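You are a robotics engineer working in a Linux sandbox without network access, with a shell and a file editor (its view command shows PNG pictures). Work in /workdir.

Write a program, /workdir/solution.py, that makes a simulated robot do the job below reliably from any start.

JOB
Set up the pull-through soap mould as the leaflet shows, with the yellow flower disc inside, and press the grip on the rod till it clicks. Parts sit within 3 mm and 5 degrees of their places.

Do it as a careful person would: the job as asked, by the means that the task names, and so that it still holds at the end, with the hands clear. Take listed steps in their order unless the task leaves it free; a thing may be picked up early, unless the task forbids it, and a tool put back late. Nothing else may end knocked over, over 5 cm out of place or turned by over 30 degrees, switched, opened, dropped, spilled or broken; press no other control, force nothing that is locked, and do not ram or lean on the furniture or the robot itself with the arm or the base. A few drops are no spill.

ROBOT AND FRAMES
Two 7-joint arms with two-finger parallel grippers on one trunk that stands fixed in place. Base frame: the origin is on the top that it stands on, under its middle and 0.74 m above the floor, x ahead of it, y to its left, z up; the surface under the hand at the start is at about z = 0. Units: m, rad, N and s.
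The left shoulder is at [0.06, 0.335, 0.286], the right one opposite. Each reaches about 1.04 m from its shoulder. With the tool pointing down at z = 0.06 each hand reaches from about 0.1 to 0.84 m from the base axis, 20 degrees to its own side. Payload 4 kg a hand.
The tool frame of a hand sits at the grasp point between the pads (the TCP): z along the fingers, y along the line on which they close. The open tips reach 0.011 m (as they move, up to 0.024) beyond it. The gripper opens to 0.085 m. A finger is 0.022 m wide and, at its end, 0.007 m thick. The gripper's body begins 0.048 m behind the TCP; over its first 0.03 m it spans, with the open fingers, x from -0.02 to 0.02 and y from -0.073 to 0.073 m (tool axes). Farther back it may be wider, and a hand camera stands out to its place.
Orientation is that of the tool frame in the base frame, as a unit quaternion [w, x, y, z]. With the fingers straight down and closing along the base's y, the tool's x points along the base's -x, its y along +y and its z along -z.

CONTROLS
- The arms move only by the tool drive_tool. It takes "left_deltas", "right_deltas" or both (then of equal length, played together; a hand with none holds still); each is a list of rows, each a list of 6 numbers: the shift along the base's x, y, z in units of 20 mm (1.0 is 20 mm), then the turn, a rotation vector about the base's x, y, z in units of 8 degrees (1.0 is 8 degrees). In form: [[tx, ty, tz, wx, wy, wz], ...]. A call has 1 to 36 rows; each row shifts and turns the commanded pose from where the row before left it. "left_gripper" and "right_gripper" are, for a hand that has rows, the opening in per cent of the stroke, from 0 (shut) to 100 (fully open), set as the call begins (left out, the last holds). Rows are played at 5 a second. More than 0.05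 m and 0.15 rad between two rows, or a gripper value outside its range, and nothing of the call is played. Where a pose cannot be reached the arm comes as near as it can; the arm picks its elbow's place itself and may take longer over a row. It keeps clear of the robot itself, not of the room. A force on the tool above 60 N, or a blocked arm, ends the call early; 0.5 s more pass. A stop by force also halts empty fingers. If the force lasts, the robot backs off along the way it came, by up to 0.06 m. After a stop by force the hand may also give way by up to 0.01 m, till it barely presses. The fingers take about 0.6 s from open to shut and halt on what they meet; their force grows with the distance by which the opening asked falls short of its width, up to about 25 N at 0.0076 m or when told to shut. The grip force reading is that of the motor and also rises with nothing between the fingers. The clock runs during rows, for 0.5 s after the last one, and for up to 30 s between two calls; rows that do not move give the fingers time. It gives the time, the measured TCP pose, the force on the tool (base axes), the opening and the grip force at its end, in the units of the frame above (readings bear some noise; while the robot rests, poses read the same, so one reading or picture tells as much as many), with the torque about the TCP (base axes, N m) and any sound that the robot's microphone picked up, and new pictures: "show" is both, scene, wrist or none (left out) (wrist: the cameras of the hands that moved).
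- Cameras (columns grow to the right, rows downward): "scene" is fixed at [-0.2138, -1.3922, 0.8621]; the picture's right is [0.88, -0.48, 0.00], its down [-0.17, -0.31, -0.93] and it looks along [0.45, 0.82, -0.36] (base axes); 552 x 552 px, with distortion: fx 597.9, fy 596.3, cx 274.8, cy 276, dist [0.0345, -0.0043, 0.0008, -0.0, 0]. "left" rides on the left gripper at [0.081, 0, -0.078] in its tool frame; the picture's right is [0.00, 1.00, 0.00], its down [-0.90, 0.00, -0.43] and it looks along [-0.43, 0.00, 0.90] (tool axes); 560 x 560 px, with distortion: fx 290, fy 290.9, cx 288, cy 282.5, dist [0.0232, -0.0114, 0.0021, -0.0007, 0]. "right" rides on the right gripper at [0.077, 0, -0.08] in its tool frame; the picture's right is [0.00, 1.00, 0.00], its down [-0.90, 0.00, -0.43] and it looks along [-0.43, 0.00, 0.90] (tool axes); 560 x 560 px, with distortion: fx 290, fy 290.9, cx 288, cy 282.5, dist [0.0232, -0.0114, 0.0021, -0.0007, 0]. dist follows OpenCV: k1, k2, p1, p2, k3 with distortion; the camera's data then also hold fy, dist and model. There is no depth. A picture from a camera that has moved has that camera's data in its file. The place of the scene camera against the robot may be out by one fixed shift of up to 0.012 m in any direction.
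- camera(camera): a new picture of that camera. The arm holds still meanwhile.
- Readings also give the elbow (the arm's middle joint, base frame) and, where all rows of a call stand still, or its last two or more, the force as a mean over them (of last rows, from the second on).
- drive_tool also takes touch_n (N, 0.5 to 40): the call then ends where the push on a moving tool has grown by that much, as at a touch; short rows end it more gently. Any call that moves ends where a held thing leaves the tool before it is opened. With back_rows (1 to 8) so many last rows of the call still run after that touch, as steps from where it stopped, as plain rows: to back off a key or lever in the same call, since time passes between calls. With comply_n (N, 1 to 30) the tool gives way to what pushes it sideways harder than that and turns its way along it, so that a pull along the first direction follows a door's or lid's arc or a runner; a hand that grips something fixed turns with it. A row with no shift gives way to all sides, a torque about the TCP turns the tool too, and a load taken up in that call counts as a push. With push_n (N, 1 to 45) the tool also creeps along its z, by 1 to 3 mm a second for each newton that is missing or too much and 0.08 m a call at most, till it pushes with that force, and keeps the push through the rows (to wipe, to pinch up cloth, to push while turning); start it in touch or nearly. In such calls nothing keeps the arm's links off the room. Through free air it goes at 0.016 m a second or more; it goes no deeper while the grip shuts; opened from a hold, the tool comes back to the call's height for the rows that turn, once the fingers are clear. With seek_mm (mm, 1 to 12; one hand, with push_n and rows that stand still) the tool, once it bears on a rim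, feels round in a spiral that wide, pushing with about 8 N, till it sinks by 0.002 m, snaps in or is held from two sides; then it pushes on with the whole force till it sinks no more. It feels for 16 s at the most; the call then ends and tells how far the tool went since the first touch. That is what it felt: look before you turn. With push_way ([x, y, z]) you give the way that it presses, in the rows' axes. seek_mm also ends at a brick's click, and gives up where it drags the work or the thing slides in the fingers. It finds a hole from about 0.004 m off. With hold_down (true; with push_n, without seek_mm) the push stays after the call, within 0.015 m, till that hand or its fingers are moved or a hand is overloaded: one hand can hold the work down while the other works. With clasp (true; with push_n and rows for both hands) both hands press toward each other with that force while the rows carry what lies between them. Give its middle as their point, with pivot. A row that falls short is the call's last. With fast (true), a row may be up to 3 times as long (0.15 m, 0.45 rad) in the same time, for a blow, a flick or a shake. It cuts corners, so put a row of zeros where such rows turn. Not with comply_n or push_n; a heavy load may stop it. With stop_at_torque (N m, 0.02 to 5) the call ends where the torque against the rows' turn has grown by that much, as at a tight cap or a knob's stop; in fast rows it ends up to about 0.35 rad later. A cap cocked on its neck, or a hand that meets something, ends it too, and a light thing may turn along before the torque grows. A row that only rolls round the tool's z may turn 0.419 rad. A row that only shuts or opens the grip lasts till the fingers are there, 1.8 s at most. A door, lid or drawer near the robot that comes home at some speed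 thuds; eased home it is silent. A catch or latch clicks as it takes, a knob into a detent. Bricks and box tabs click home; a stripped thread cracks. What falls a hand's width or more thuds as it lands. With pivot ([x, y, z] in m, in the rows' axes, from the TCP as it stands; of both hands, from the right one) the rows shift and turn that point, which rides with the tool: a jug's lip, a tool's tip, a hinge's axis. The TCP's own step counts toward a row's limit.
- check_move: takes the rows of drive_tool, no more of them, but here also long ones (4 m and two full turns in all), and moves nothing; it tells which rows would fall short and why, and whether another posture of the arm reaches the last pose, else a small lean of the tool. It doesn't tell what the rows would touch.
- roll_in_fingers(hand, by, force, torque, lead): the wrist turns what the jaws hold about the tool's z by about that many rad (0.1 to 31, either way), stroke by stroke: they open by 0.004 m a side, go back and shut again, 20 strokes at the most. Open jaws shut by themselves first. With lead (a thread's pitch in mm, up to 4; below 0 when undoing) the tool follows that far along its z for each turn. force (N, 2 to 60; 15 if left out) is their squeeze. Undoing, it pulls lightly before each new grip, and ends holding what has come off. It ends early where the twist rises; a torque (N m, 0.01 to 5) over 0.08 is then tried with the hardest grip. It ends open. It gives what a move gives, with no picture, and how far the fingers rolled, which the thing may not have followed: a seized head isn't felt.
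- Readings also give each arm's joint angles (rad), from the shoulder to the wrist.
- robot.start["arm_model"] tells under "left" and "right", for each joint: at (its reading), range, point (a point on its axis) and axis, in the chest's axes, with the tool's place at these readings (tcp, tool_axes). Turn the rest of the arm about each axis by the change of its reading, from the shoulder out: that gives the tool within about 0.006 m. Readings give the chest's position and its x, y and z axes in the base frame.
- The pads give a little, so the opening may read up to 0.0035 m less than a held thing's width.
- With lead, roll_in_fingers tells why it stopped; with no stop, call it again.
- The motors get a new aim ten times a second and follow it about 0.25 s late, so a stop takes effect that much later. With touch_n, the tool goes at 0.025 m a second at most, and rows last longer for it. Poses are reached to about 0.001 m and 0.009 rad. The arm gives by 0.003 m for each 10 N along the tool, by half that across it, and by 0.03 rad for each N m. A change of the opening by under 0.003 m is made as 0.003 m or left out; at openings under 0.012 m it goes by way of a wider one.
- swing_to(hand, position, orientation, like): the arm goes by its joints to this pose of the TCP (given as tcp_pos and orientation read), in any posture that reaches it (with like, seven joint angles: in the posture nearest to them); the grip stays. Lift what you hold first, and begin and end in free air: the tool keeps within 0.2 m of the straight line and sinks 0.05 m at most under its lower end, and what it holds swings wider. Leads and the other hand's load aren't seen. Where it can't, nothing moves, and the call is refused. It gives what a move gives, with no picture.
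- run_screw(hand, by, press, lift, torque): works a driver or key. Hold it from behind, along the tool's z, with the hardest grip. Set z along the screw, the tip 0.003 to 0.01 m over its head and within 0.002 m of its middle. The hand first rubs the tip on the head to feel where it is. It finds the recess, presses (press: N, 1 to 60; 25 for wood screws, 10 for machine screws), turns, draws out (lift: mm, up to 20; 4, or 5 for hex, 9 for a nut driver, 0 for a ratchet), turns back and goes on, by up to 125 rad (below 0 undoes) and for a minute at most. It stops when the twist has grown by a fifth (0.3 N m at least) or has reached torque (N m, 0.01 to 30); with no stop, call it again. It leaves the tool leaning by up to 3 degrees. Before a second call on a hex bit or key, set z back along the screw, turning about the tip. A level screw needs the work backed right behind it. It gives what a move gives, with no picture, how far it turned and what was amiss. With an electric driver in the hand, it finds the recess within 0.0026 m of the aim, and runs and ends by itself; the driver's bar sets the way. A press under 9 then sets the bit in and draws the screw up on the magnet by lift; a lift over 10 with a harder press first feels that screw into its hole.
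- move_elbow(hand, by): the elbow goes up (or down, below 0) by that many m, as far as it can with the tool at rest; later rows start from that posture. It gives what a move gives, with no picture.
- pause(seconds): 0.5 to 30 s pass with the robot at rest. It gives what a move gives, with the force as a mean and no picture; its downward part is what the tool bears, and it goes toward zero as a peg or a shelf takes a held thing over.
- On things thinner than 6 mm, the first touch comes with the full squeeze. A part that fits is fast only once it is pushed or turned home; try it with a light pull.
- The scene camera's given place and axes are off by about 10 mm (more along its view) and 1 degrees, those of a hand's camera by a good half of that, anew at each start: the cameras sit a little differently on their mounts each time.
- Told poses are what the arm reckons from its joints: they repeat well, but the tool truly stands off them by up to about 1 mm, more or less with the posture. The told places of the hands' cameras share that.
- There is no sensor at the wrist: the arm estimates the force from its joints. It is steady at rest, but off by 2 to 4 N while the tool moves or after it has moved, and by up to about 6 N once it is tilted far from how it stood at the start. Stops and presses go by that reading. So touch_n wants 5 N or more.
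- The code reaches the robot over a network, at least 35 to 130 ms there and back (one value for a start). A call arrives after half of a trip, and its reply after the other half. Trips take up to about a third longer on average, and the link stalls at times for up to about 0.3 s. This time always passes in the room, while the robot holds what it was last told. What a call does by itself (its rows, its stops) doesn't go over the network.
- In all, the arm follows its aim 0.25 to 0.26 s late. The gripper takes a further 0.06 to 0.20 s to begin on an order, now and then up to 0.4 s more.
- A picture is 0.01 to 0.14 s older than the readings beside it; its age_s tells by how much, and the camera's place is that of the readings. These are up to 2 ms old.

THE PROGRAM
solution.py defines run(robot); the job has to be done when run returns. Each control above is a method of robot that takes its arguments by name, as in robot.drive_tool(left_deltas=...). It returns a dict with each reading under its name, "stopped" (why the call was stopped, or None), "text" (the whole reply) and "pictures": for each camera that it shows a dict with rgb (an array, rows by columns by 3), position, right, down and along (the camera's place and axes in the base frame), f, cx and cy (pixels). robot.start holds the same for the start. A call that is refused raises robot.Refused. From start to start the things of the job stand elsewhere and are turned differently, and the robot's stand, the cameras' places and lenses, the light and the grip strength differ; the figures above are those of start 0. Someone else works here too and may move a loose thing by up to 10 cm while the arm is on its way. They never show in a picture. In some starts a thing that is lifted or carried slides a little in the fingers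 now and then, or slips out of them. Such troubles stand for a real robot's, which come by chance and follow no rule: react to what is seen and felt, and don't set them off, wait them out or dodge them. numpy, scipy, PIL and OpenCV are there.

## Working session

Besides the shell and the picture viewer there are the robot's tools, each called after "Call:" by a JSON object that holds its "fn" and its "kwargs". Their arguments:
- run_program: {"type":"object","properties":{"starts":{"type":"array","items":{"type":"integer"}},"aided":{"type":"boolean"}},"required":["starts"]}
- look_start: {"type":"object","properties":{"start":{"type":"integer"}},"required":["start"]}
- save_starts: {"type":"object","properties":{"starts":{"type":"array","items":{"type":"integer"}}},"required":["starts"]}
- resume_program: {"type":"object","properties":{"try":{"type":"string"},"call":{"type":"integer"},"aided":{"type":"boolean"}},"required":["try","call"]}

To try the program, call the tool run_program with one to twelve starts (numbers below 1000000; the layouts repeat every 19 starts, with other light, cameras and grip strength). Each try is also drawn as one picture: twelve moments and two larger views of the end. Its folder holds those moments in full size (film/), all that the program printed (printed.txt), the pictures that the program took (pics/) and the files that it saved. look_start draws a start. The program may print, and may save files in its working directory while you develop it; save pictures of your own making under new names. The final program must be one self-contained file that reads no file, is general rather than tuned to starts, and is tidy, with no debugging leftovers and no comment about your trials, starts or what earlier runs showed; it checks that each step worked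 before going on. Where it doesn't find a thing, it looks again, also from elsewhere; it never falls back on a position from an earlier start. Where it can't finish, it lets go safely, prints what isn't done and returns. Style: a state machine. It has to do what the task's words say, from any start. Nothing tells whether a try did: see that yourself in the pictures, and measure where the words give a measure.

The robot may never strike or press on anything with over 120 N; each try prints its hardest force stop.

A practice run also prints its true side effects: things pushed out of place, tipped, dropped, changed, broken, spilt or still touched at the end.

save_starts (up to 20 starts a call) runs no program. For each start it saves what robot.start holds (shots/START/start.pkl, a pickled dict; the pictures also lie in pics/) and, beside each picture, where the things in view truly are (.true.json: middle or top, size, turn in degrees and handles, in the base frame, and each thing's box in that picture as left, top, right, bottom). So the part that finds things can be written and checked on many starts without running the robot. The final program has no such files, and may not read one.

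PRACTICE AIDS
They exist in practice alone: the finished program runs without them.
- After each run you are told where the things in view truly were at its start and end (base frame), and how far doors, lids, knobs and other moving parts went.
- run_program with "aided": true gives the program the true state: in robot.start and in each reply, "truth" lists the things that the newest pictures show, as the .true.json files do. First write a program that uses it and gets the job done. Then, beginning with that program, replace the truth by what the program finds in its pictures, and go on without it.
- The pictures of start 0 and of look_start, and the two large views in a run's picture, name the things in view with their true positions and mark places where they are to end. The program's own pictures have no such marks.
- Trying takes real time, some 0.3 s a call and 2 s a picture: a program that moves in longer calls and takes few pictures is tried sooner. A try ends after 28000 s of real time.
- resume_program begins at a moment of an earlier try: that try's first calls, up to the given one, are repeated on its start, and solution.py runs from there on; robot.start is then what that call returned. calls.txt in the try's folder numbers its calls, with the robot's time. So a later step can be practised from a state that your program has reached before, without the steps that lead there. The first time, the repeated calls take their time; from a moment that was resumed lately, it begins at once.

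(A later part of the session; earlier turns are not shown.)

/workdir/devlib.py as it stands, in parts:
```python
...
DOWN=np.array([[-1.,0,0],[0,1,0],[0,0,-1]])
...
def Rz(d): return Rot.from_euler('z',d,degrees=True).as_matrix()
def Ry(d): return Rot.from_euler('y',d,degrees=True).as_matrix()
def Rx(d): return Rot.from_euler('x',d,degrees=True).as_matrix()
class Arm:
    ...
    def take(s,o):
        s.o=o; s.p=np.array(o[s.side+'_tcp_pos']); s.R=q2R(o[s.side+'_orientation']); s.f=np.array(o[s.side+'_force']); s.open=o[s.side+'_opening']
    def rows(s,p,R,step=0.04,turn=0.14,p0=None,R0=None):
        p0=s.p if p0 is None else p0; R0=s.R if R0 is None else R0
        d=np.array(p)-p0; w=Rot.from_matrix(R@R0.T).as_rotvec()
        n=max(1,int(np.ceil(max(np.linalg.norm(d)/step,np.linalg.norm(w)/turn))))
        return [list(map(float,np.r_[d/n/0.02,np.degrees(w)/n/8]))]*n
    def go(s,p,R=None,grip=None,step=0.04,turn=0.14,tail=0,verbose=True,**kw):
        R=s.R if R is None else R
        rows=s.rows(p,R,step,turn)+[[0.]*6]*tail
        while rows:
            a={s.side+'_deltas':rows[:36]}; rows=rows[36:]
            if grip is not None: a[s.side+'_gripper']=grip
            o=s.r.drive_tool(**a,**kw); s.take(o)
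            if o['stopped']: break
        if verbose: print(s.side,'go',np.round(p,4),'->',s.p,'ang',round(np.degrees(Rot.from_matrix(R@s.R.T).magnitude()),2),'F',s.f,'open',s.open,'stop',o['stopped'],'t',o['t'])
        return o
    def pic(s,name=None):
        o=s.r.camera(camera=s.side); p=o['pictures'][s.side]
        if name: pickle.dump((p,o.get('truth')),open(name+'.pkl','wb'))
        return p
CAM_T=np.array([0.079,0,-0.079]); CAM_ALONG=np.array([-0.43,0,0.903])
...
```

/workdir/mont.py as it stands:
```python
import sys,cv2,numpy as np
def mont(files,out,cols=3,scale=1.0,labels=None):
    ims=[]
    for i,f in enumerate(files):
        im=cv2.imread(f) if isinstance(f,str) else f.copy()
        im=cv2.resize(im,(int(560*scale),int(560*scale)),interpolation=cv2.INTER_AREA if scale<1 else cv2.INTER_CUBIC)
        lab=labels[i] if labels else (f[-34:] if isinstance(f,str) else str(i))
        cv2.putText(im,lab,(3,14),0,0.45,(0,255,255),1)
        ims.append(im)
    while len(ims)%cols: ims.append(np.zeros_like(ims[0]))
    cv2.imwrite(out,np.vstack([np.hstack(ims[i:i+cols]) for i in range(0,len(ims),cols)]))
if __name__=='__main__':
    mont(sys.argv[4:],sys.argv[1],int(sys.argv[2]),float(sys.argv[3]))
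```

View /workdir/v/a.png

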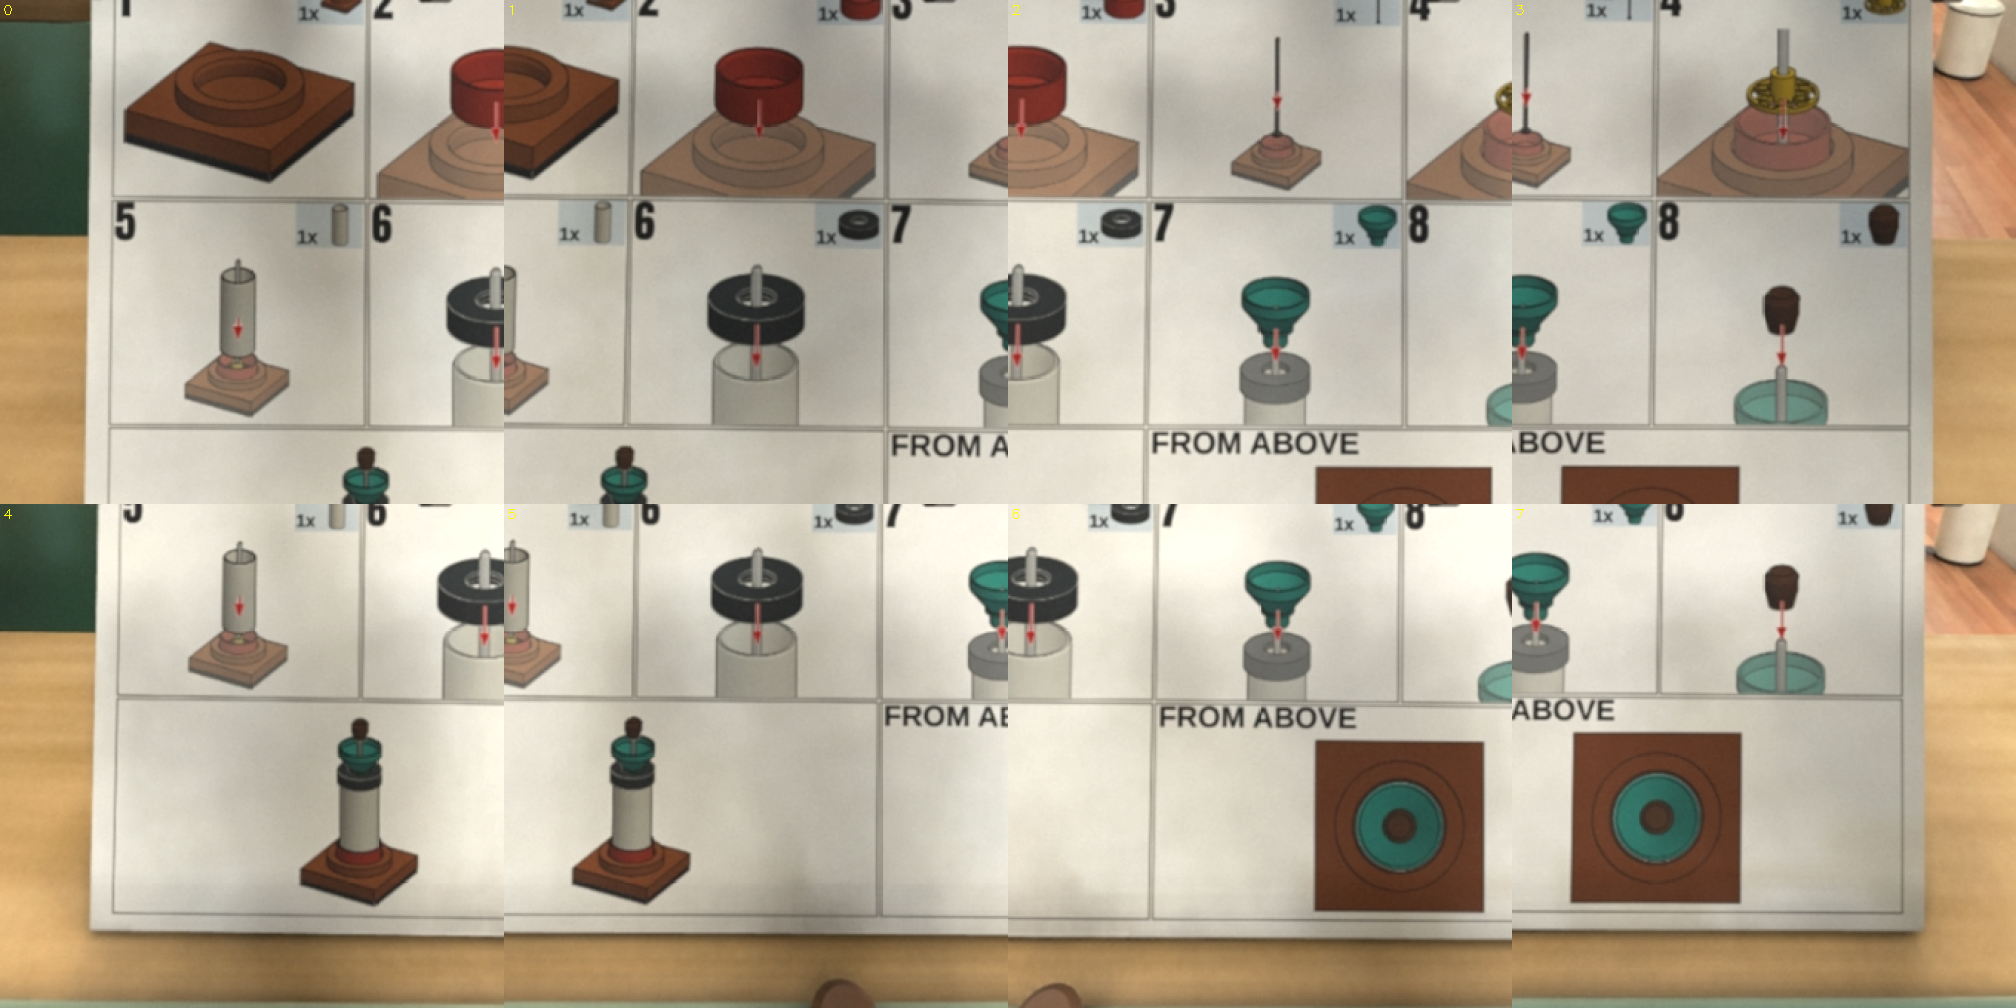

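```bash
cd /workdir; cat >> devlib.py <<'E'
def view_pose(target,dist,tilt=0,yaw=0):
    """tool pose so that camera looks at target; tilt = angle of the camera axis from straight down toward +x (before yaw)"""
    R=Rz(yaw)@Ry(25.5-tilt)@DOWN
    c=np.array(target)-dist*(R@CAM_ALONG)
    return c-R@CAM_T,R
E
cat > solution.py <<'E'
import sys; sys.path.insert(0,'/workdir')
from devlib import *
def run(robot):
    L=Arm(robot,'left'); R=Arm(robot,'right')
    T={t['name']:t for t in robot.start['truth']}
    R.go([0.3,-0.4,0.35])
    def look(A,name,off=(0,0,0)):
        c=np.array(T[name]['centre'])+off; top=T[name]['foot_top_z'][1]
        for i,(dx,z,tl) in enumerate(((0.079,0.045,0),(0.02,0.045,0))):
            p=np.array([c[0]+dx,c[1],top+z])
            if p[0]>0.47: p[0]=0.47
            A.go([A.p[0],A.p[1],max(A.p[2],0.18 if i==0 else 0)])
            if i==0: A.go([p[0],p[1],max(p[2],0.18)],DOWN)
            A.go(p,DOWN); A.pic(name.split()[-1]+name.split()[0]+str(i))
    for n in ('mould pipe','flower pattern disc','column mould foot','rod grip'):
        look(L,n)
    L.go([L.p[0],L.p[1],0.25]); L.go([0.3,0.45,0.3])
    for n in ('guide collar','mould end cap','pouring spout'):
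        look(R,n)
    look(R,'pull rod',(0,0.07,0)); look(R,'pull rod',(0,-0.07,0))
E
```

```text
(no output)
```

Call:
{"fn": "run_program", "kwargs": {"starts": [6], "aided": true}}

```text
start 6: the program ran to its end; ended at 72 s after 66 calls; force stops 0; side effects: none; picture: runs/004_start6/film.png
truly, at the start (base frame, m): column mould foot middle [0.269, 0.071, 0.028], turned -90.0 degrees; mould end cap middle [0.401, 0.208, 0.023], turned -143.0 degrees; pull rod middle [0.424, -0.106, 0.032], turned 0.0 degrees; flower pattern disc middle [0.2, 0.282, 0.018], turned 12.0 degrees; mould pipe middle [0.371, 0.312, 0.069], turned 61.0 degrees; guide collar middle [0.224, -0.034, 0.018], turned 112.0 degrees; pouring spout middle [0.356, -0.159, 0.033], turned 7.0 degrees; rod grip middle [0.354, -0.018, 0.022], turned 89.0 degrees; leaflet middle [0.58, 0.085, 0.133], turned -90.0 degrees; star pattern disc middle [0.284, 0.174, 0.018], turned -90.0 degrees; column mould kit board middle [0.329, 0.071, 0.018], turned -90.0 degrees; wheel pattern disc middle [0.283, 0.318, 0.018], turned -90.0 degrees; leaflet middle [0.556, 0.085, 0.773], turned 90.0 degrees
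truly, at the end (base frame, m): column mould foot middle [0.269, 0.071, 0.028], turned -90.0 degrees; mould end cap middle [0.401, 0.208, 0.023], turned -143.0 degrees; pull rod middle [0.424, -0.106, 0.032], turned 0.0 degrees; flower pattern disc middle [0.2, 0.282, 0.018], turned 12.0 degrees; mould pipe middle [0.371, 0.312, 0.069], turned 61.0 degrees; guide collar middle [0.224, -0.034, 0.018], turned 112.0 degrees; pouring spout middle [0.356, -0.159, 0.033], turned 7.0 degrees; rod grip middle [0.354, -0.018, 0.022], turned 89.0 degrees; column mould kit board middle [0.329, 0.071, 0.018], turned -90.0 degrees; leaflet middle [0.58, 0.085, 0.133], turned -90.0 degrees; wheel pattern disc middle [0.283, 0.318, 0.018], turned -90.0 degrees; star pattern disc middle [0.284, 0.174, 0.018], turned -90.0 degrees
.4 -0.9  1. ] open 0.0853 stop None t 44.3
right go [ 0.244 -0.034  0.071] -> [ 0.2435 -0.0347  0.0708] ang 0.6 F [ 1.8 -0.7  0.9] open 0.0853 stop None t 45.3
right go [ 0.2435 -0.0347  0.18  ] -> [ 0.2441 -0.0344  0.18  ] ang 0.2 F [0.8 0.1 0.4] open 0.0853 stop None t 46.6
right go [0.47  0.208 0.18 ] -> [0.4701 0.208  0.1797] ang 0.38 F [-0.9 -0.3  0.9] open 0.0853 stop None t 49.2
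right go [0.47  0.208 0.082] -> [0.4701 0.2076 0.082 ] ang 0.16 F [ 0.5 -1.3  0. ] open 0.0853 stop None t 50.9
right go [0.4701 0.2076 0.082 ] -> [0.4701 0.2078 0.0822] ang 0.0 F [ 0.4 -1.2  0.3] open 0.0853 stop None t 51.9
right go [0.421 0.208 0.082] -> [0.4206 0.2074 0.0821] ang 0.4 F [ 2.1 -0.8  0.7] open 0.0853 stop None t 52.9
right go [0.4206 0.2074 0.18  ] -> [0.4207 0.2077 0.1799] ang 0.28 F [ 0.8 -0.1 -0.5] open 0.0853 stop None t 54.2
right go [ 0.435 -0.159  0.18 ] -> [ 0.4342 -0.1595  0.1801] ang 0.38 F [ 1.2 -0.2  0.5] open 0.0853 stop None t 56.8
right go [ 0.435 -0.159  0.101] -> [ 0.4355 -0.1585  0.1002] ang 0.38 F [1.5 1.  1.4] open 0.0853 stop None t 57.8
right go [ 0.4355 -0.1585  0.1002] -> [ 0.4353 -0.1585  0.1011] ang 0.11 F [1.1 0.  1.2] open 0.0853 stop None t 58.8
right go [ 0.376 -0.159  0.101] -> [ 0.3761 -0.1584  0.1014] ang 0.5 F [ 0.6 -0.4  0.9] open 0.0853 stop None t 60.0
right go [ 0.3761 -0.1584  0.18  ] -> [ 0.376  -0.159   0.1798] ang 0.26 F [ 0.9 -0.3 -0.7] open 0.0853 stop None t 61.2
right go [ 0.47  -0.036  0.18 ] -> [ 0.4699 -0.0357  0.1793] ang 0.26 F [ 0.9 -1.2  0.4] open 0.0853 stop None t 62.8
right go [ 0.47  -0.036  0.087] -> [ 0.4704 -0.0366  0.0873] ang 0.47 F [ 0.9 -1.6  2.5] open 0.0853 stop None t 64.0
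right go [ 0.4704 -0.0366  0.0873] -> [ 0.4697 -0.0363  0.0879] ang 0.0 F [ 0.7 -0.8  1.4] open 0.0853 stop None t 64.9
right go [ 0.444 -0.036  0.087] -> [ 0.4441 -0.0361  0.0867] ang 0.47 F [ 2.1 -1.1  0.7] open 0.0853 stop None t 65.8
right go [ 0.4441 -0.0361  0.18  ] -> [ 0.4443 -0.0354  0.1803] ang 0.11 F [ 0.9 -0.6  0.8] open 0.0853 stop None t 67.2
right go [ 0.47  -0.176  0.18 ] -> [ 0.4698 -0.1769  0.1794] ang 0.43 F [ 0.5 -0.5  1.2] open 0.0853 stop None t 68.7
right go [ 0.47  -0.176  0.087] -> [ 0.4702 -0.1748  0.0864] ang 0.32 F [-0.3 -0.2  1.1] open 0.0853 stop None t 69.9
right go [ 0.4702 -0.1748  0.0864] -> [ 0.4703 -0.1745  0.087 ] ang 0.16 F [-0.5  0.5  1.2] open 0.0853 stop None t 70.8
right go [ 0.444 -0.176  0.087] -> [ 0.4435 -0.1762  0.0871] ang 0.43 F [ 1.7 -0.2  1.6] open 0.0853 stop None t 71.6
```

```bash
cd /workdir; python3 - <<'E'
import cv2,glob
from mont import mont
fs=sorted(glob.glob('runs/004_start6/pics/*.png'))[3:]
print(len(fs))
ims=[cv2.convertScaleAbs(cv2.imread(f)[0:400,88:488],alpha=1.3) for f in fs]
mont(ims[:9],'v/a.png',3,1.1)
mont(ims[9:],'v/b.png',3,1.1)
E
```

```text
18
```

View /workdir/v/a.png

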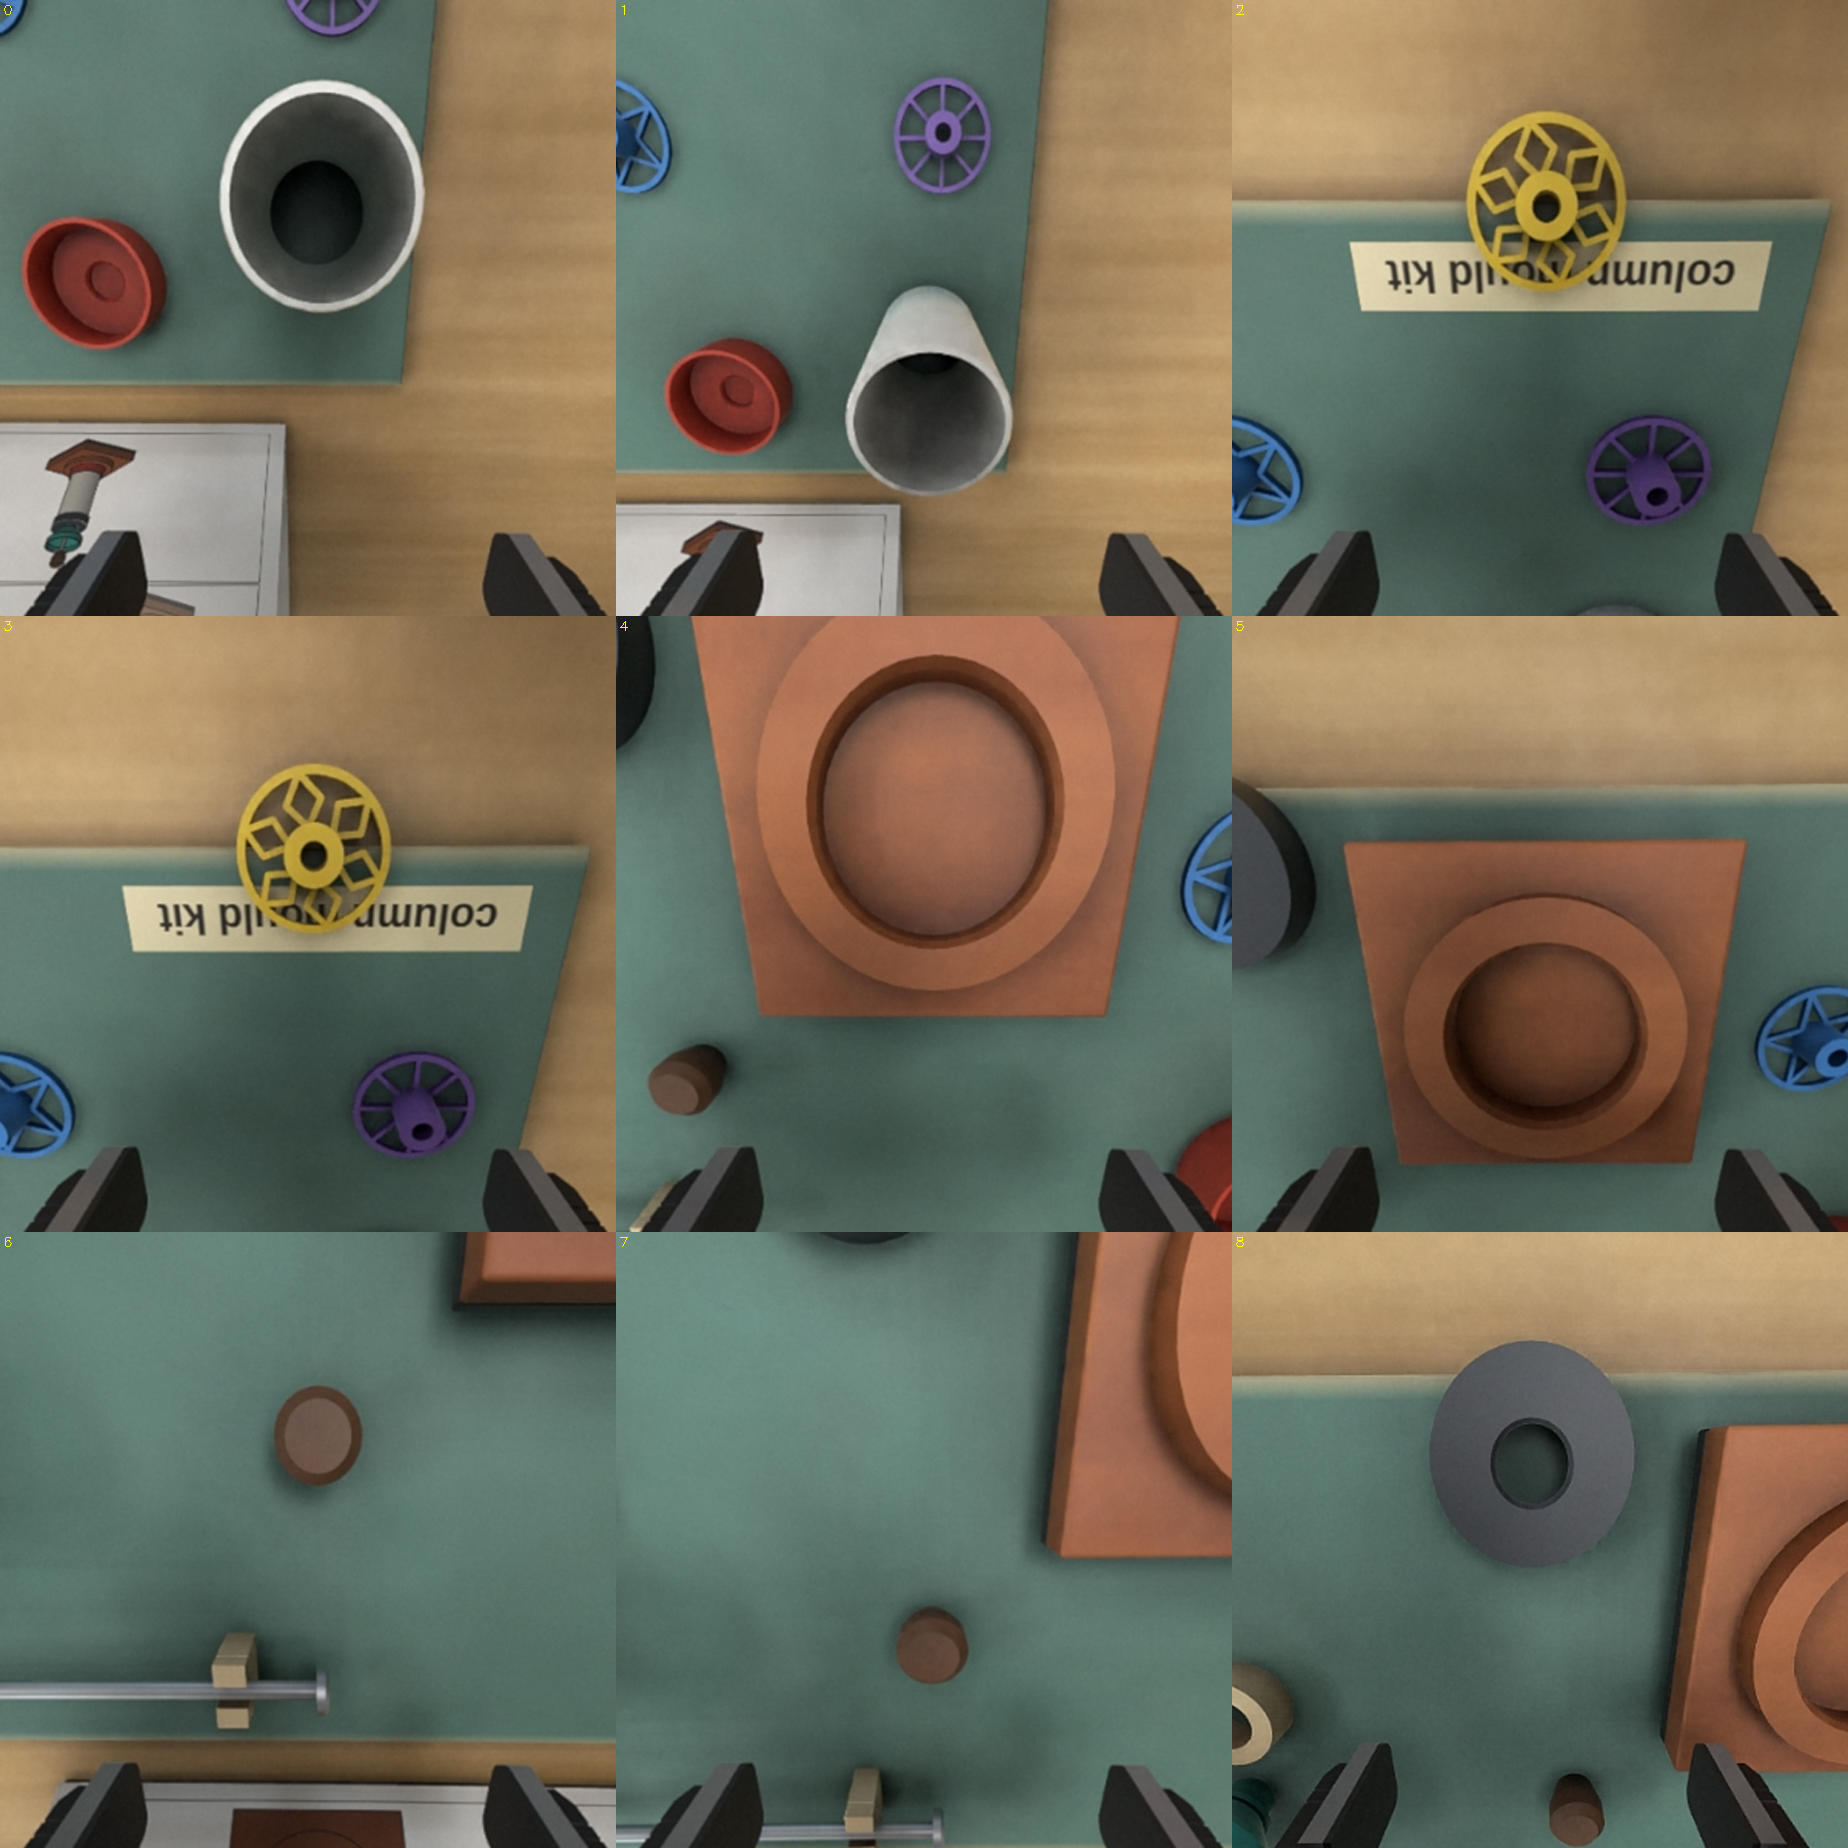

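View /workdir/v/b.png

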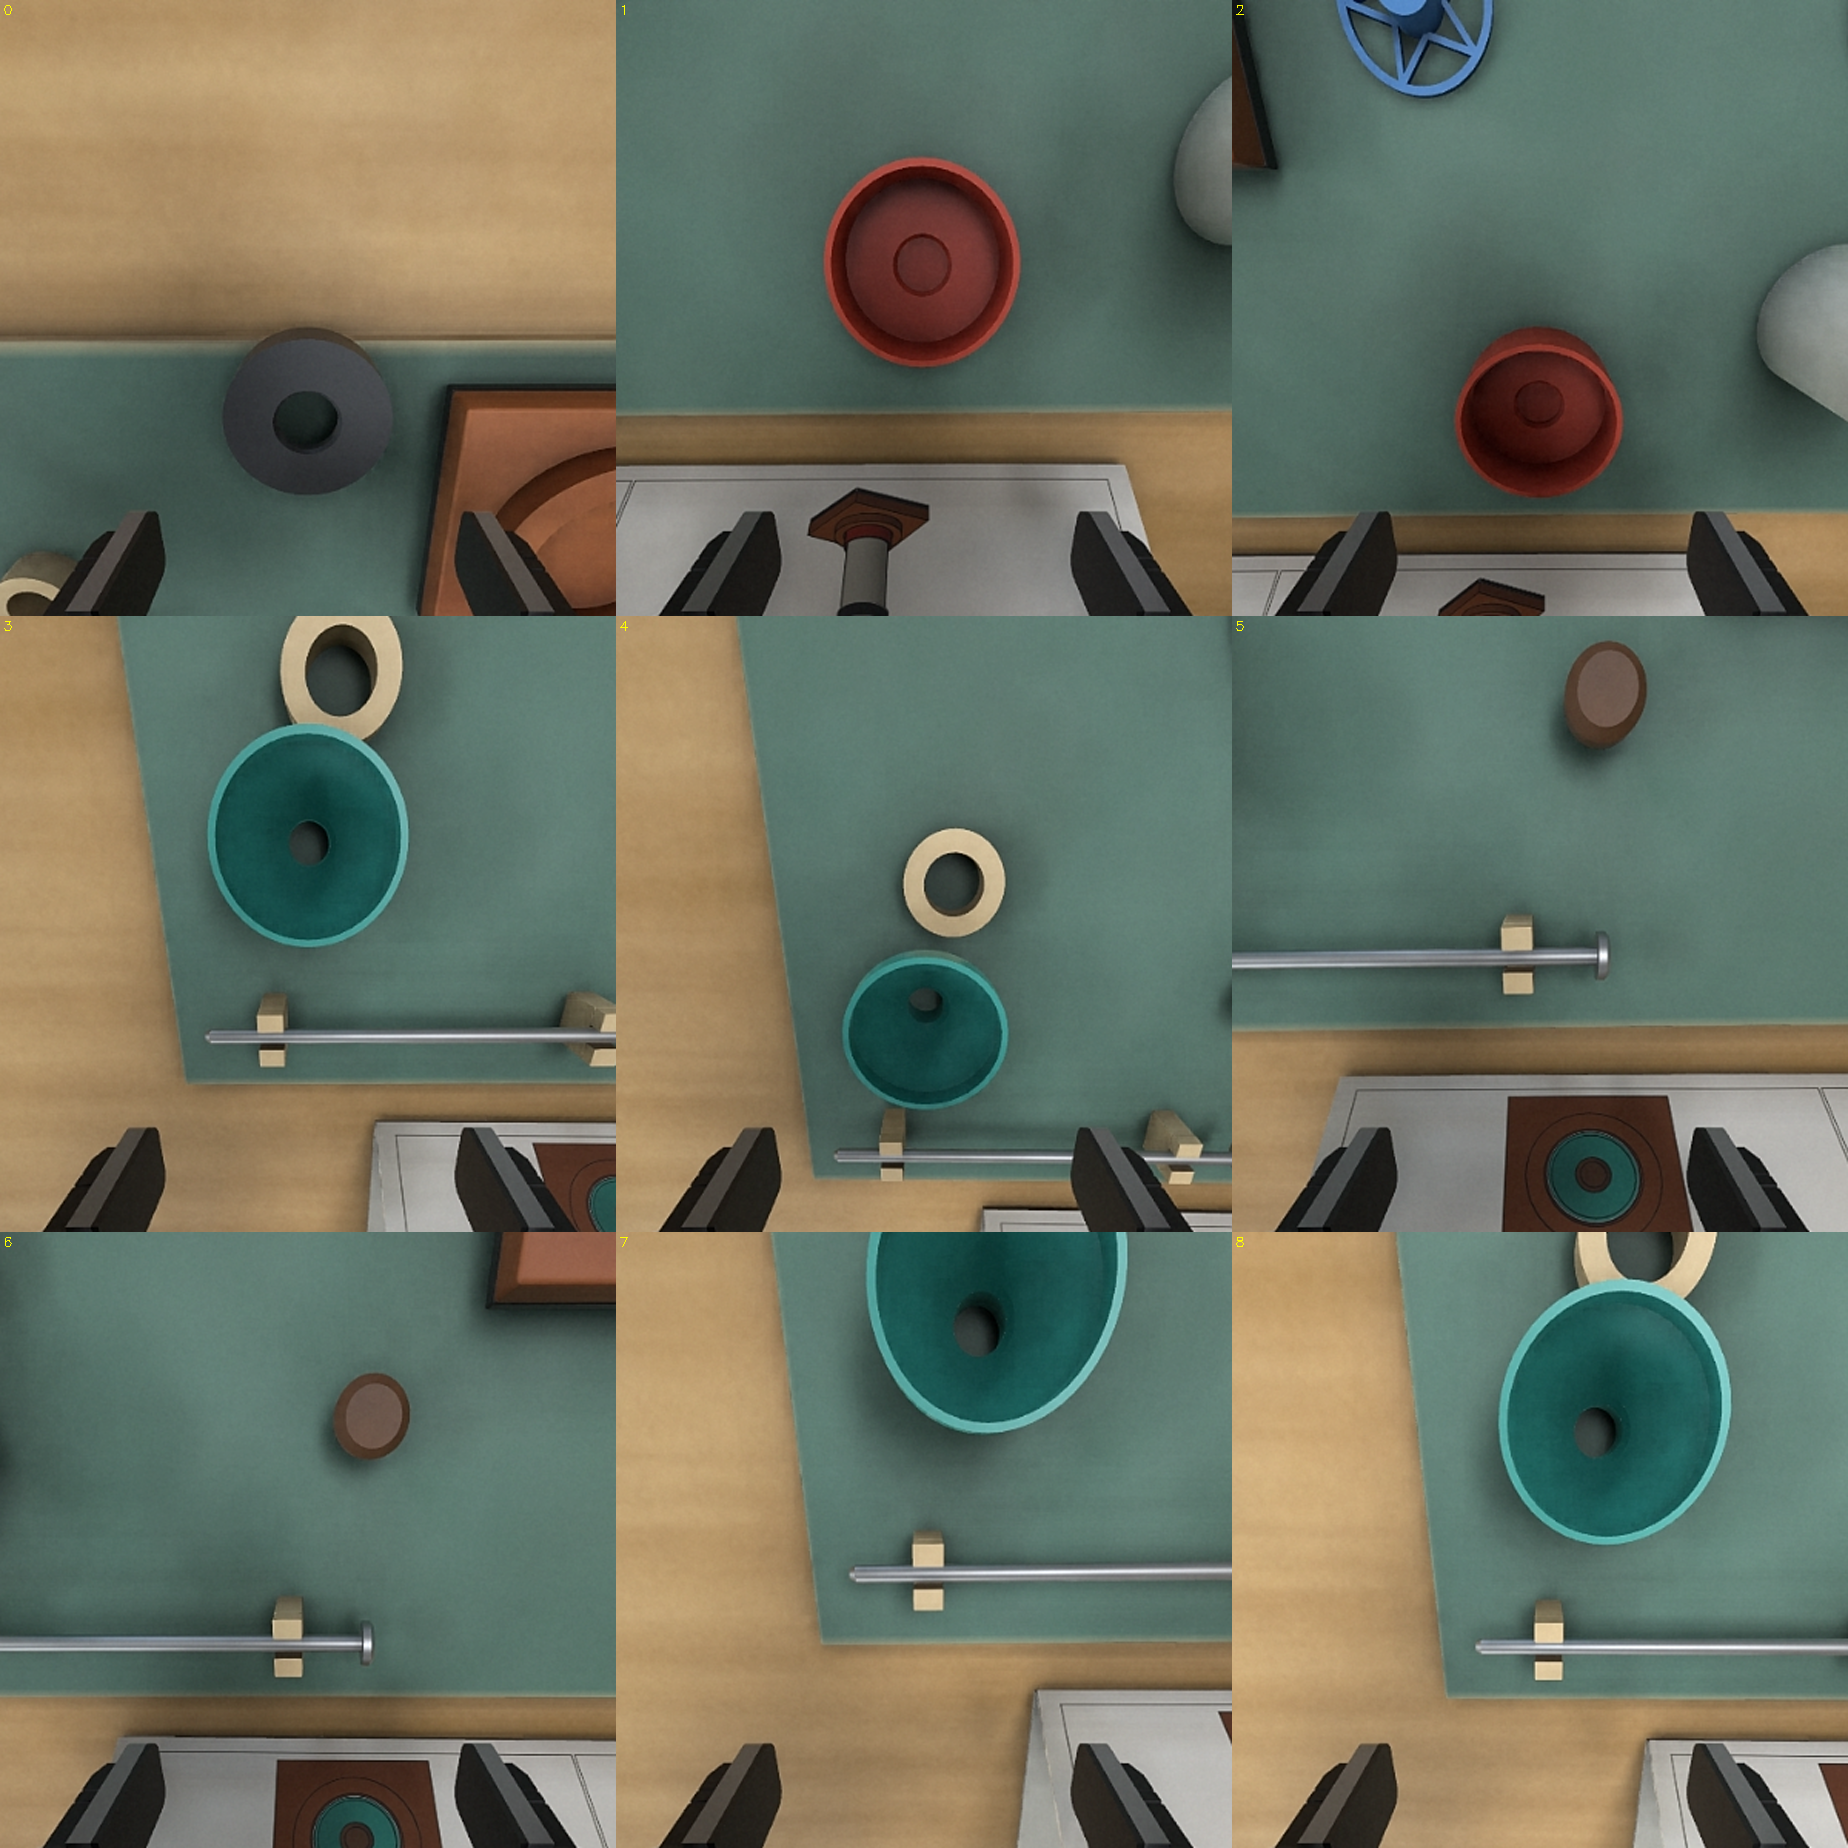

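```bash
cd /workdir; cat > solution.py <<'E'
import sys; sys.path.insert(0,'/workdir')
from devlib import *
def run(robot):
    L=Arm(robot,'left')
    def d(rows,**kw):
        o=robot.drive_tool(left_deltas=rows,**kw); p0=L.p.copy(); R0=L.R.copy(); L.take(o)
        print('cmd',np.round(np.sum(rows,0)[:3]*20,2),'n',len(rows),'moved',np.round((L.p-p0)*1000,2),'rot',np.round(np.degrees(Rot.from_matrix(L.R@R0.T).as_rotvec()),2),'pos',L.p,'F',L.f,'t',o['t'])
    L.go([0.33,0.2,0.25],DOWN)
    Z=[0.]*6
    for i in range(4): d([Z])
    d([Z]*5); 
    for i in range(2):
        o=robot.pause(seconds=1); L.take(o); print('pause',L.p,L.f)
    for i in range(6): d([[0.015,0,0,0,0,0]])
    for i in range(6): d([[0,-0.015,0,0,0,0],Z,Z])
    for i in range(3): d([[0,0,-0.25,0,0,0]]*4)
    for i in range(3): d([[0,0,-0.05,0,0,0]]*10,touch_n=5)
    for i in range(3):
        d([[2,0,0,0,0,0]]*2); d([Z]); d([[-2,0,0,0,0,0]]*2+[Z]*3)
    for i in range(3):
        p=L.pic(); print(p['position'],p['right'],p['along'],p['age_s'],L.R.T@(p['position']-L.p))
    print(robot.camera(camera='left').keys())
    print(robot.check_move(left_deltas=[[0,0,-5,0,0,0],[30,0,0,0,0,0]]))
E
```

```text
(no output)
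```

Call:
{"fn": "run_program", "kwargs": {"starts": [6]}}

```text
start 6: the program ran to its end; ended at 45 s after 40 calls; force stops 0; side effects: none; picture: runs/005_start6/film.png
truly, at the start (base frame, m): column mould foot middle [0.269, 0.071, 0.028], turned -90.0 degrees; mould end cap middle [0.401, 0.208, 0.023], turned -143.0 degrees; pull rod middle [0.424, -0.106, 0.032], turned 0.0 degrees; flower pattern disc middle [0.2, 0.282, 0.018], turned 12.0 degrees; mould pipe middle [0.371, 0.312, 0.069], turned 61.0 degrees; guide collar middle [0.224, -0.034, 0.018], turned 112.0 degrees; pouring spout middle [0.356, -0.159, 0.033], turned 7.0 degrees; rod grip middle [0.354, -0.018, 0.022], turned 89.0 degrees; leaflet middle [0.58, 0.085, 0.133], turned -90.0 degrees; star pattern disc middle [0.284, 0.174, 0.018], turned -90.0 degrees; column mould kit board middle [0.329, 0.071, 0.018], turned -90.0 degrees; wheel pattern disc middle [0.283, 0.318, 0.018], turned -90.0 degrees; leaflet middle [0.556, 0.085, 0.773], turned 90.0 degrees
truly, at the end (base frame, m): column mould foot middle [0.269, 0.071, 0.028], turned -90.0 degrees; mould end cap middle [0.401, 0.208, 0.023], turned -143.0 degrees; pull rod middle [0.424, -0.106, 0.032], turned 0.0 degrees; flower pattern disc middle [0.2, 0.282, 0.018], turned 12.0 degrees; mould pipe middle [0.371, 0.312, 0.069], turned 61.0 degrees; guide collar middle [0.224, -0.034, 0.018], turned 112.0 degrees; pouring spout middle [0.356, -0.159, 0.033], turned 7.0 degrees; rod grip middle [0.354, -0.018, 0.022], turned 89.0 degrees; star pattern disc middle [0.284, 0.174, 0.018], turned -90.0 degrees; wheel pattern disc middle [0.283, 0.318, 0.018], turned -90.0 degrees; column mould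 kit board middle [0.329, 0.071, 0.018], turned -90.0 degrees; leaflet middle [0.58, 0.085, 0.133], turned -90.0 degrees; leaflet middle [0.556, 0.085, 0.773], turned 90.0 degrees
.4] rot [0. 0. 0.] pos [0.3314 0.1979 0.2299] F [ 0.8  1.  -0.9] t 22.9
cmd [  0.   0. -20.] n 4 moved [  0.2   0.  -20.3] rot [0.   0.11 0.  ] pos [0.3316 0.1979 0.2096] F [ 1.2 -0.1 -0.7] t 24.3
cmd [  0.   0. -20.] n 4 moved [  0.4   0.2 -19.6] rot [0. 0. 0.] pos [0.332  0.1981 0.19  ] F [ 1.5  0.3 -0.2] t 25.7
cmd [  0.   0. -10.] n 10 moved [  0.1   0.6 -10. ] rot [ 0.   -0.11  0.  ] pos [0.3321 0.1987 0.18  ] F [ 0.   0.2 -0.7] t 28.3
cmd [  0.   0. -10.] n 10 moved [-0.2 -0.5 -9.8] rot [0. 0. 0.] pos [0.3319 0.1982 0.1702] F [ 1.1  0.8 -0.9] t 30.9
cmd [  0.   0. -10.] n 10 moved [ -0.3   0.2 -10.3] rot [0. 0. 0.] pos [0.3316 0.1984 0.1599] F [ 0.5  0.9 -0.6] t 33.6
cmd [80  0  0] n 2 moved [80.3  0.1 -0.1] rot [-0.11  0.23  0.  ] pos [0.4119 0.1985 0.1598] F [ 0.5  0.8 -0.9] t 34.6
cmd [0. 0. 0.] n 1 moved [-0.2  0.1 -0.1] rot [ 0.11 -0.23  0.  ] pos [0.4117 0.1986 0.1597] F [0.8 0.6 0.1] t 35.4
cmd [-80.   0.   0.] n 5 moved [-80.1   0.1  -0.4] rot [0. 0. 0.] pos [0.3316 0.1987 0.1593] F [ 0.9  1.  -0.2] t 37.2
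cmd [80  0  0] n 2 moved [80.4 -0.3  0.1] rot [0.   0.11 0.11] pos [0.412  0.1984 0.1594] F [ 1.1 -1.3  0.3] t 38.4
cmd [0. 0. 0.] n 1 moved [-0.5  0.   0.2] rot [ 0.   -0.11 -0.11] pos [0.4115 0.1984 0.1596] F [ 1.  -1.   0.1] t 39.2
cmd [-80.   0.   0.] n 5 moved [-79.7  -0.4   0. ] rot [0. 0. 0.] pos [0.3318 0.198  0.1596] F [ 0.8  0.9 -0.4] t 40.8
cmd [80  0  0] n 2 moved [79.8  0.4  0.2] rot [0.   0.11 0.  ] pos [0.4116 0.1984 0.1598] F [0.5 0.7 0.4] t 41.9
cmd [0. 0. 0.] n 1 moved [0.1 0.  0. ] rot [ 0.   -0.11  0.  ] pos [0.4117 0.1984 0.1598] F [0.5 0.9 0.2] t 42.8
cmd [-80.   0.   0.] n 5 moved [-80.2  -0.3  -0.3] rot [0. 0. 0.] pos [0.3315 0.1981 0.1595] F [-0.7 -0.1 -1.2] t 44.4
[0.2542 0.1981 0.2397] [ 4.0e-04  1.0e+00 -1.1e-03] [ 0.4302 -0.0012 -0.9027] 0.054 [ 0.0773  0.     -0.0802]
[0.2542 0.1981 0.2397] [ 4.0e-04  1.0e+00 -1.1e-03] [ 0.4301 -0.0012 -0.9027] 0.041 [ 0.0773  0.     -0.0802]
[0.2542 0.1982 0.2397] [ 4.e-04  1.e+00 -1.e-03] [ 0.4301 -0.0012 -0.9028] 0.038 [ 7.73e-02  1.00e-04 -8.02e-02]
dict_keys(['stopped', 'text', 'taken', 'pictures'])
{'stopped': None, 'text': 'left hand would fall short: row 2 (row 2: joint 4 at its end (1 is at the shoulder); short by 0.152 m and 0.0 rad; no clear posture reaches the last pose from here)', 'left hand would fall short': 'row 2 (row 2: joint 4 at its end (1 is at the shoulder); short by 0.152 m and 0.0 rad; no clear posture reaches the last pose from here)', 'pictures': {}}
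```

```bash
cd /workdir; cat runs/005*/printed.txt
```

```text
left go [0.33 0.2  0.25] -> [0.3297 0.1998 0.2497] ang 0.26 F [ 0.4  0.1 -0.5] open 0.0853 stop None t 1.2
cmd [0. 0. 0.] n 1 moved [ 0.1  0.  -0.1] rot [ 0.    0.23 -0.11] pos [0.3298 0.1998 0.2496] F [ 1.   0.1 -1. ] t 2.0
cmd [0. 0. 0.] n 1 moved [-0.1  0.   0. ] rot [0. 0. 0.] pos [0.3297 0.1998 0.2496] F [ 0.9  0.  -1. ] t 2.8
cmd [0. 0. 0.] n 1 moved [0.1 0.  0. ] rot [0. 0. 0.] pos [0.3298 0.1998 0.2496] F [ 1.   0.1 -0.9] t 3.6
cmd [0. 0. 0.] n 1 moved [0. 0. 0.] rot [0. 0. 0.] pos [0.3298 0.1998 0.2496] F [ 1.2 -0.1 -0.7] t 4.4
cmd [0. 0. 0.] n 5 moved [0. 0. 0.] rot [0. 0. 0.] pos [0.3298 0.1998 0.2496] F [ 0.9 -0.1 -0.9] t 6.1
pause [0.3298 0.1998 0.2496] [ 1.1  0.1 -0.9]
pause [0.3298 0.1998 0.2496] [ 1.  0. -1.]
cmd [0.3 0.  0. ] n 1 moved [0. 0. 0.] rot [0. 0. 0.] pos [0.3298 0.1998 0.2496] F [ 1.   0.  -0.9] t 10.1
cmd [0.3 0.  0. ] n 1 moved [1.1 0.4 0.1] rot [0. 0. 0.] pos [0.3309 0.2002 0.2497] F [ 1.2  0.1 -1.3] t 10.9
cmd [0.3 0.  0. ] n 1 moved [ 0.   0.  -0.1] rot [0. 0. 0.] pos [0.3309 0.2002 0.2496] F [ 1.2 -0.1 -1.3] t 11.7
cmd [0.3 0.  0. ] n 1 moved [0.  0.  0.1] rot [0. 0. 0.] pos [0.3309 0.2002 0.2497] F [ 1.1 -0.1 -1.2] t 12.5
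cmd [0.3 0.  0. ] n 1 moved [-0.1  0.   0. ] rot [0. 0. 0.] pos [0.3308 0.2002 0.2497] F [ 1.   0.1 -1.5] t 13.4
cmd [0.3 0.  0. ] n 1 moved [ 1.2  0.3 -0.3] rot [0. 0. 0.] pos [0.332  0.2005 0.2494] F [ 0.7  0.3 -0.9] t 14.2
cmd [ 0.  -0.3  0. ] n 3 moved [-0.1  0.   0. ] rot [0. 0. 0.] pos [0.3319 0.2005 0.2494] F [ 0.6  0.5 -1.1] t 15.4
cmd [ 0.  -0.3  0. ] n 3 moved [ 0.1 -1.1  0.1] rot [0. 0. 0.] pos [0.332  0.1994 0.2495] F [ 0.6  0.7 -0.8] t 16.6
cmd [ 0.  -0.3  0. ] n 3 moved [0. 0. 0.] rot [0. 0. 0.] pos [0.332  0.1994 0.2495] F [ 0.5  0.9 -0.8] t 17.8
cmd [ 0.  -0.3  0. ] n 3 moved [0. 0. 0.] rot [0. 0. 0.] pos [0.332  0.1994 0.2495] F [ 0.6  0.8 -0.6] t 19.1
cmd [ 0.  -0.3  0. ] n 3 moved [ 0.1 -0.9 -0.3] rot [0. 0. 0.] pos [0.3321 0.1985 0.2492] F [0.4 1.1 0.7] t 20.3
cmd [ 0.  -0.3  0. ] n 3 moved [0.  0.  0.1] rot [0. 0. 0.] pos [0.3321 0.1985 0.2493] F [0.6 1.2 0.8] t 21.5
cmd [  0.   0. -20.] n 4 moved [ -0.7  -0.6 -19.4] rot [0. 0. 0.] pos [0.3314 0.1979 0.2299] F [ 0.8  1.  -0.9] t 22.9
cmd [  0.   0. -20.] n 4 moved [  0.2   0.  -20.3] rot [0.   0.11 0.  ] pos [0.3316 0.1979 0.2096] F [ 1.2 -0.1 -0.7] t 24.3
cmd [  0.   0. -20.] n 4 moved [  0.4   0.2 -19.6] rot [0. 0. 0.] pos [0.332  0.1981 0.19  ] F [ 1.5  0.3 -0.2] t 25.7
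cmd [  0.   0. -10.] n 10 moved [  0.1   0.6 -10. ] rot [ 0.   -0.11  0.  ] pos [0.3321 0.1987 0.18  ] F [ 0.   0.2 -0.7] t 28.3
cmd [  0.   0. -10.] n 10 moved [-0.2 -0.5 -9.8] rot [0. 0. 0.] pos [0.3319 0.1982 0.1702] F [ 1.1  0.8 -0.9] t 30.9
cmd [  0.   0. -10.] n 10 moved [ -0.3   0.2 -10.3] rot [0. 0. 0.] pos [0.3316 0.1984 0.1599] F [ 0.5  0.9 -0.6] t 33.6
cmd [80  0  0] n 2 moved [80.3  0.1 -0.1] rot [-0.11  0.23  0.  ] pos [0.4119 0.1985 0.1598] F [ 0.5  0.8 -0.9] t 34.6
cmd [0. 0. 0.] n 1 moved [-0.2  0.1 -0.1] rot [ 0.11 -0.23  0.  ] pos [0.4117 0.1986 0.1597] F [0.8 0.6 0.1] t 35.4
cmd [-80.   0.   0.] n 5 moved [-80.1   0.1  -0.4] rot [0. 0. 0.] pos [0.3316 0.1987 0.1593] F [ 0.9  1.  -0.2] t 37.2
cmd [80  0  0] n 2 moved [80.4 -0.3  0.1] rot [0.   0.11 0.11] pos [0.412  0.1984 0.1594] F [ 1.1 -1.3  0.3] t 38.4
cmd [0. 0. 0.] n 1 moved [-0.5  0.   0.2] rot [ 0.   -0.11 -0.11] pos [0.4115 0.1984 0.1596] F [ 1.  -1.   0.1] t 39.2
cmd [-80.   0.   0.] n 5 moved [-79.7  -0.4   0. ] rot [0. 0. 0.] pos [0.3318 0.198  0.1596] F [ 0.8  0.9 -0.4] t 40.8
cmd [80  0  0] n 2 moved [79.8  0.4  0.2] rot [0.   0.11 0.  ] pos [0.4116 0.1984 0.1598] F [0.5 0.7 0.4] t 41.9
cmd [0. 0. 0.] n 1 moved [0.1 0.  0. ] rot [ 0.   -0.11  0.  ] pos [0.4117 0.1984 0.1598] F [0.5 0.9 0.2] t 42.8
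cmd [-80.   0.   0.] n 5 moved [-80.2  -0.3  -0.3] rot [0. 0. 0.] pos [0.3315 0.1981 0.1595] F [-0.7 -0.1 -1.2] t 44.4
[0.2542 0.1981 0.2397] [ 4.0e-04  1.0e+00 -1.1e-03] [ 0.4302 -0.0012 -0.9027] 0.054 [ 0.0773  0.     -0.0802]
[0.2542 0.1981 0.2397] [ 4.0e-04  1.0e+00 -1.1e-03] [ 0.4301 -0.0012 -0.9027] 0.041 [ 0.0773  0.     -0.0802]
[0.2542 0.1982 0.2397] [ 4.e-04  1.e+00 -1.e-03] [ 0.4301 -0.0012 -0.9028] 0.038 [ 7.73e-02  1.00e-04 -8.02e-02]
dict_keys(['stopped', 'text', 'taken', 'pictures'])
{'stopped': None, 'text': 'left hand would fall short: row 2 (row 2: joint 4 at its end (1 is at the shoulder); short by 0.152 m and 0.0 rad; no clear posture reaches the last pose from here)', 'left hand would fall short': 'row 2 (row 2: joint 4 at its end (1 is at the shoulder); short by 0.152 m and 0.0 rad; no clear posture reaches the last pose from here)', 'pictures': {}}
```

```bash
cd /workdir; python3 - <<'E'
import re
s=open('devlib.py').read()
s=s.replace("p0=s.p if p0 is None else p0; R0=s.R if R0 is None else R0","p0=s.cp if p0 is None else p0; R0=s.cR if R0 is None else R0")
s=s.replace("R=s.R if R is None else R\n        rows","R=s.cR if R is None else R\n        rows")
s=s.replace("        if verbose:","        s.cp=np.array(p,float); s.cR=R.copy()\n        if o['stopped'] or 'out of reach' in o['text']: s.cp=s.p.copy(); s.cR=s.R.copy(); print('   !!',[l for l in o['text'].split('\\n') if 'reach' in l or 'stop' in l])\n        if verbose:")
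open('devlib.py','w').write(s)
E
cat > solution.py <<'E'
import sys; sys.path.insert(0,'/workdir')
from devlib import *
def run(robot):
    L=Arm(robot,'left'); R=Arm(robot,'right')
    T={t['name']:t for t in robot.start['truth']}
    P=np.array([0.33,0.04,0.26])
    G=Rz(90)@DOWN
    for name,dz in (('mould pipe',0.005),('mould end cap',0.008),('flower pattern disc',0.0105),('guide collar',0.011),('pouring spout',0.008),('rod grip',0.012)):
        R.go([0.3,-0.4,0.35],DOWN,verbose=False)
        c=np.array(T[name]['centre']); top=T[name]['foot_top_z'][1]
        L.go([c[0],c[1],0.22],G,grip=100,verbose=False)
        L.go([c[0],c[1],top+dz],G,step=0.02)
        o=L.go(L.cp,grip=0,tail=3); L.pic(name.split()[-1]+'_own')
        L.go([c[0],c[1],0.28],G,verbose=False)
        ext=dz+T[name]['size'][2]
        H=Rx(-80)@G
        pp=P-H[:,2]*ext
        L.go(pp,H)
        p,Rr=view_pose(P-H[:,2]*0.015,0.17,tilt=10,yaw=90); R.go(p,Rr); R.pic(name.split()[-1]+'_side')
        p,Rr=view_pose(P,0.15,tilt=60,yaw=90); R.go(p,Rr); R.pic(name.split()[-1]+'_obl')
        p,Rr=view_pose(P,0.14,tilt=100,yaw=90); R.go(p,Rr); R.pic(name.split()[-1]+'_bot')
        R.go([0.3,-0.4,0.35],DOWN,verbose=False)
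        L.go([c[0],c[1],0.28],G,verbose=False)
        L.go([c[0],c[1],top+dz+0.0005],G,step=0.02)
        L.go(L.cp,grip=100,tail=3,verbose=False)
        L.go([c[0],c[1],0.22],G,verbose=False)
E
```

```text
(no output)
```

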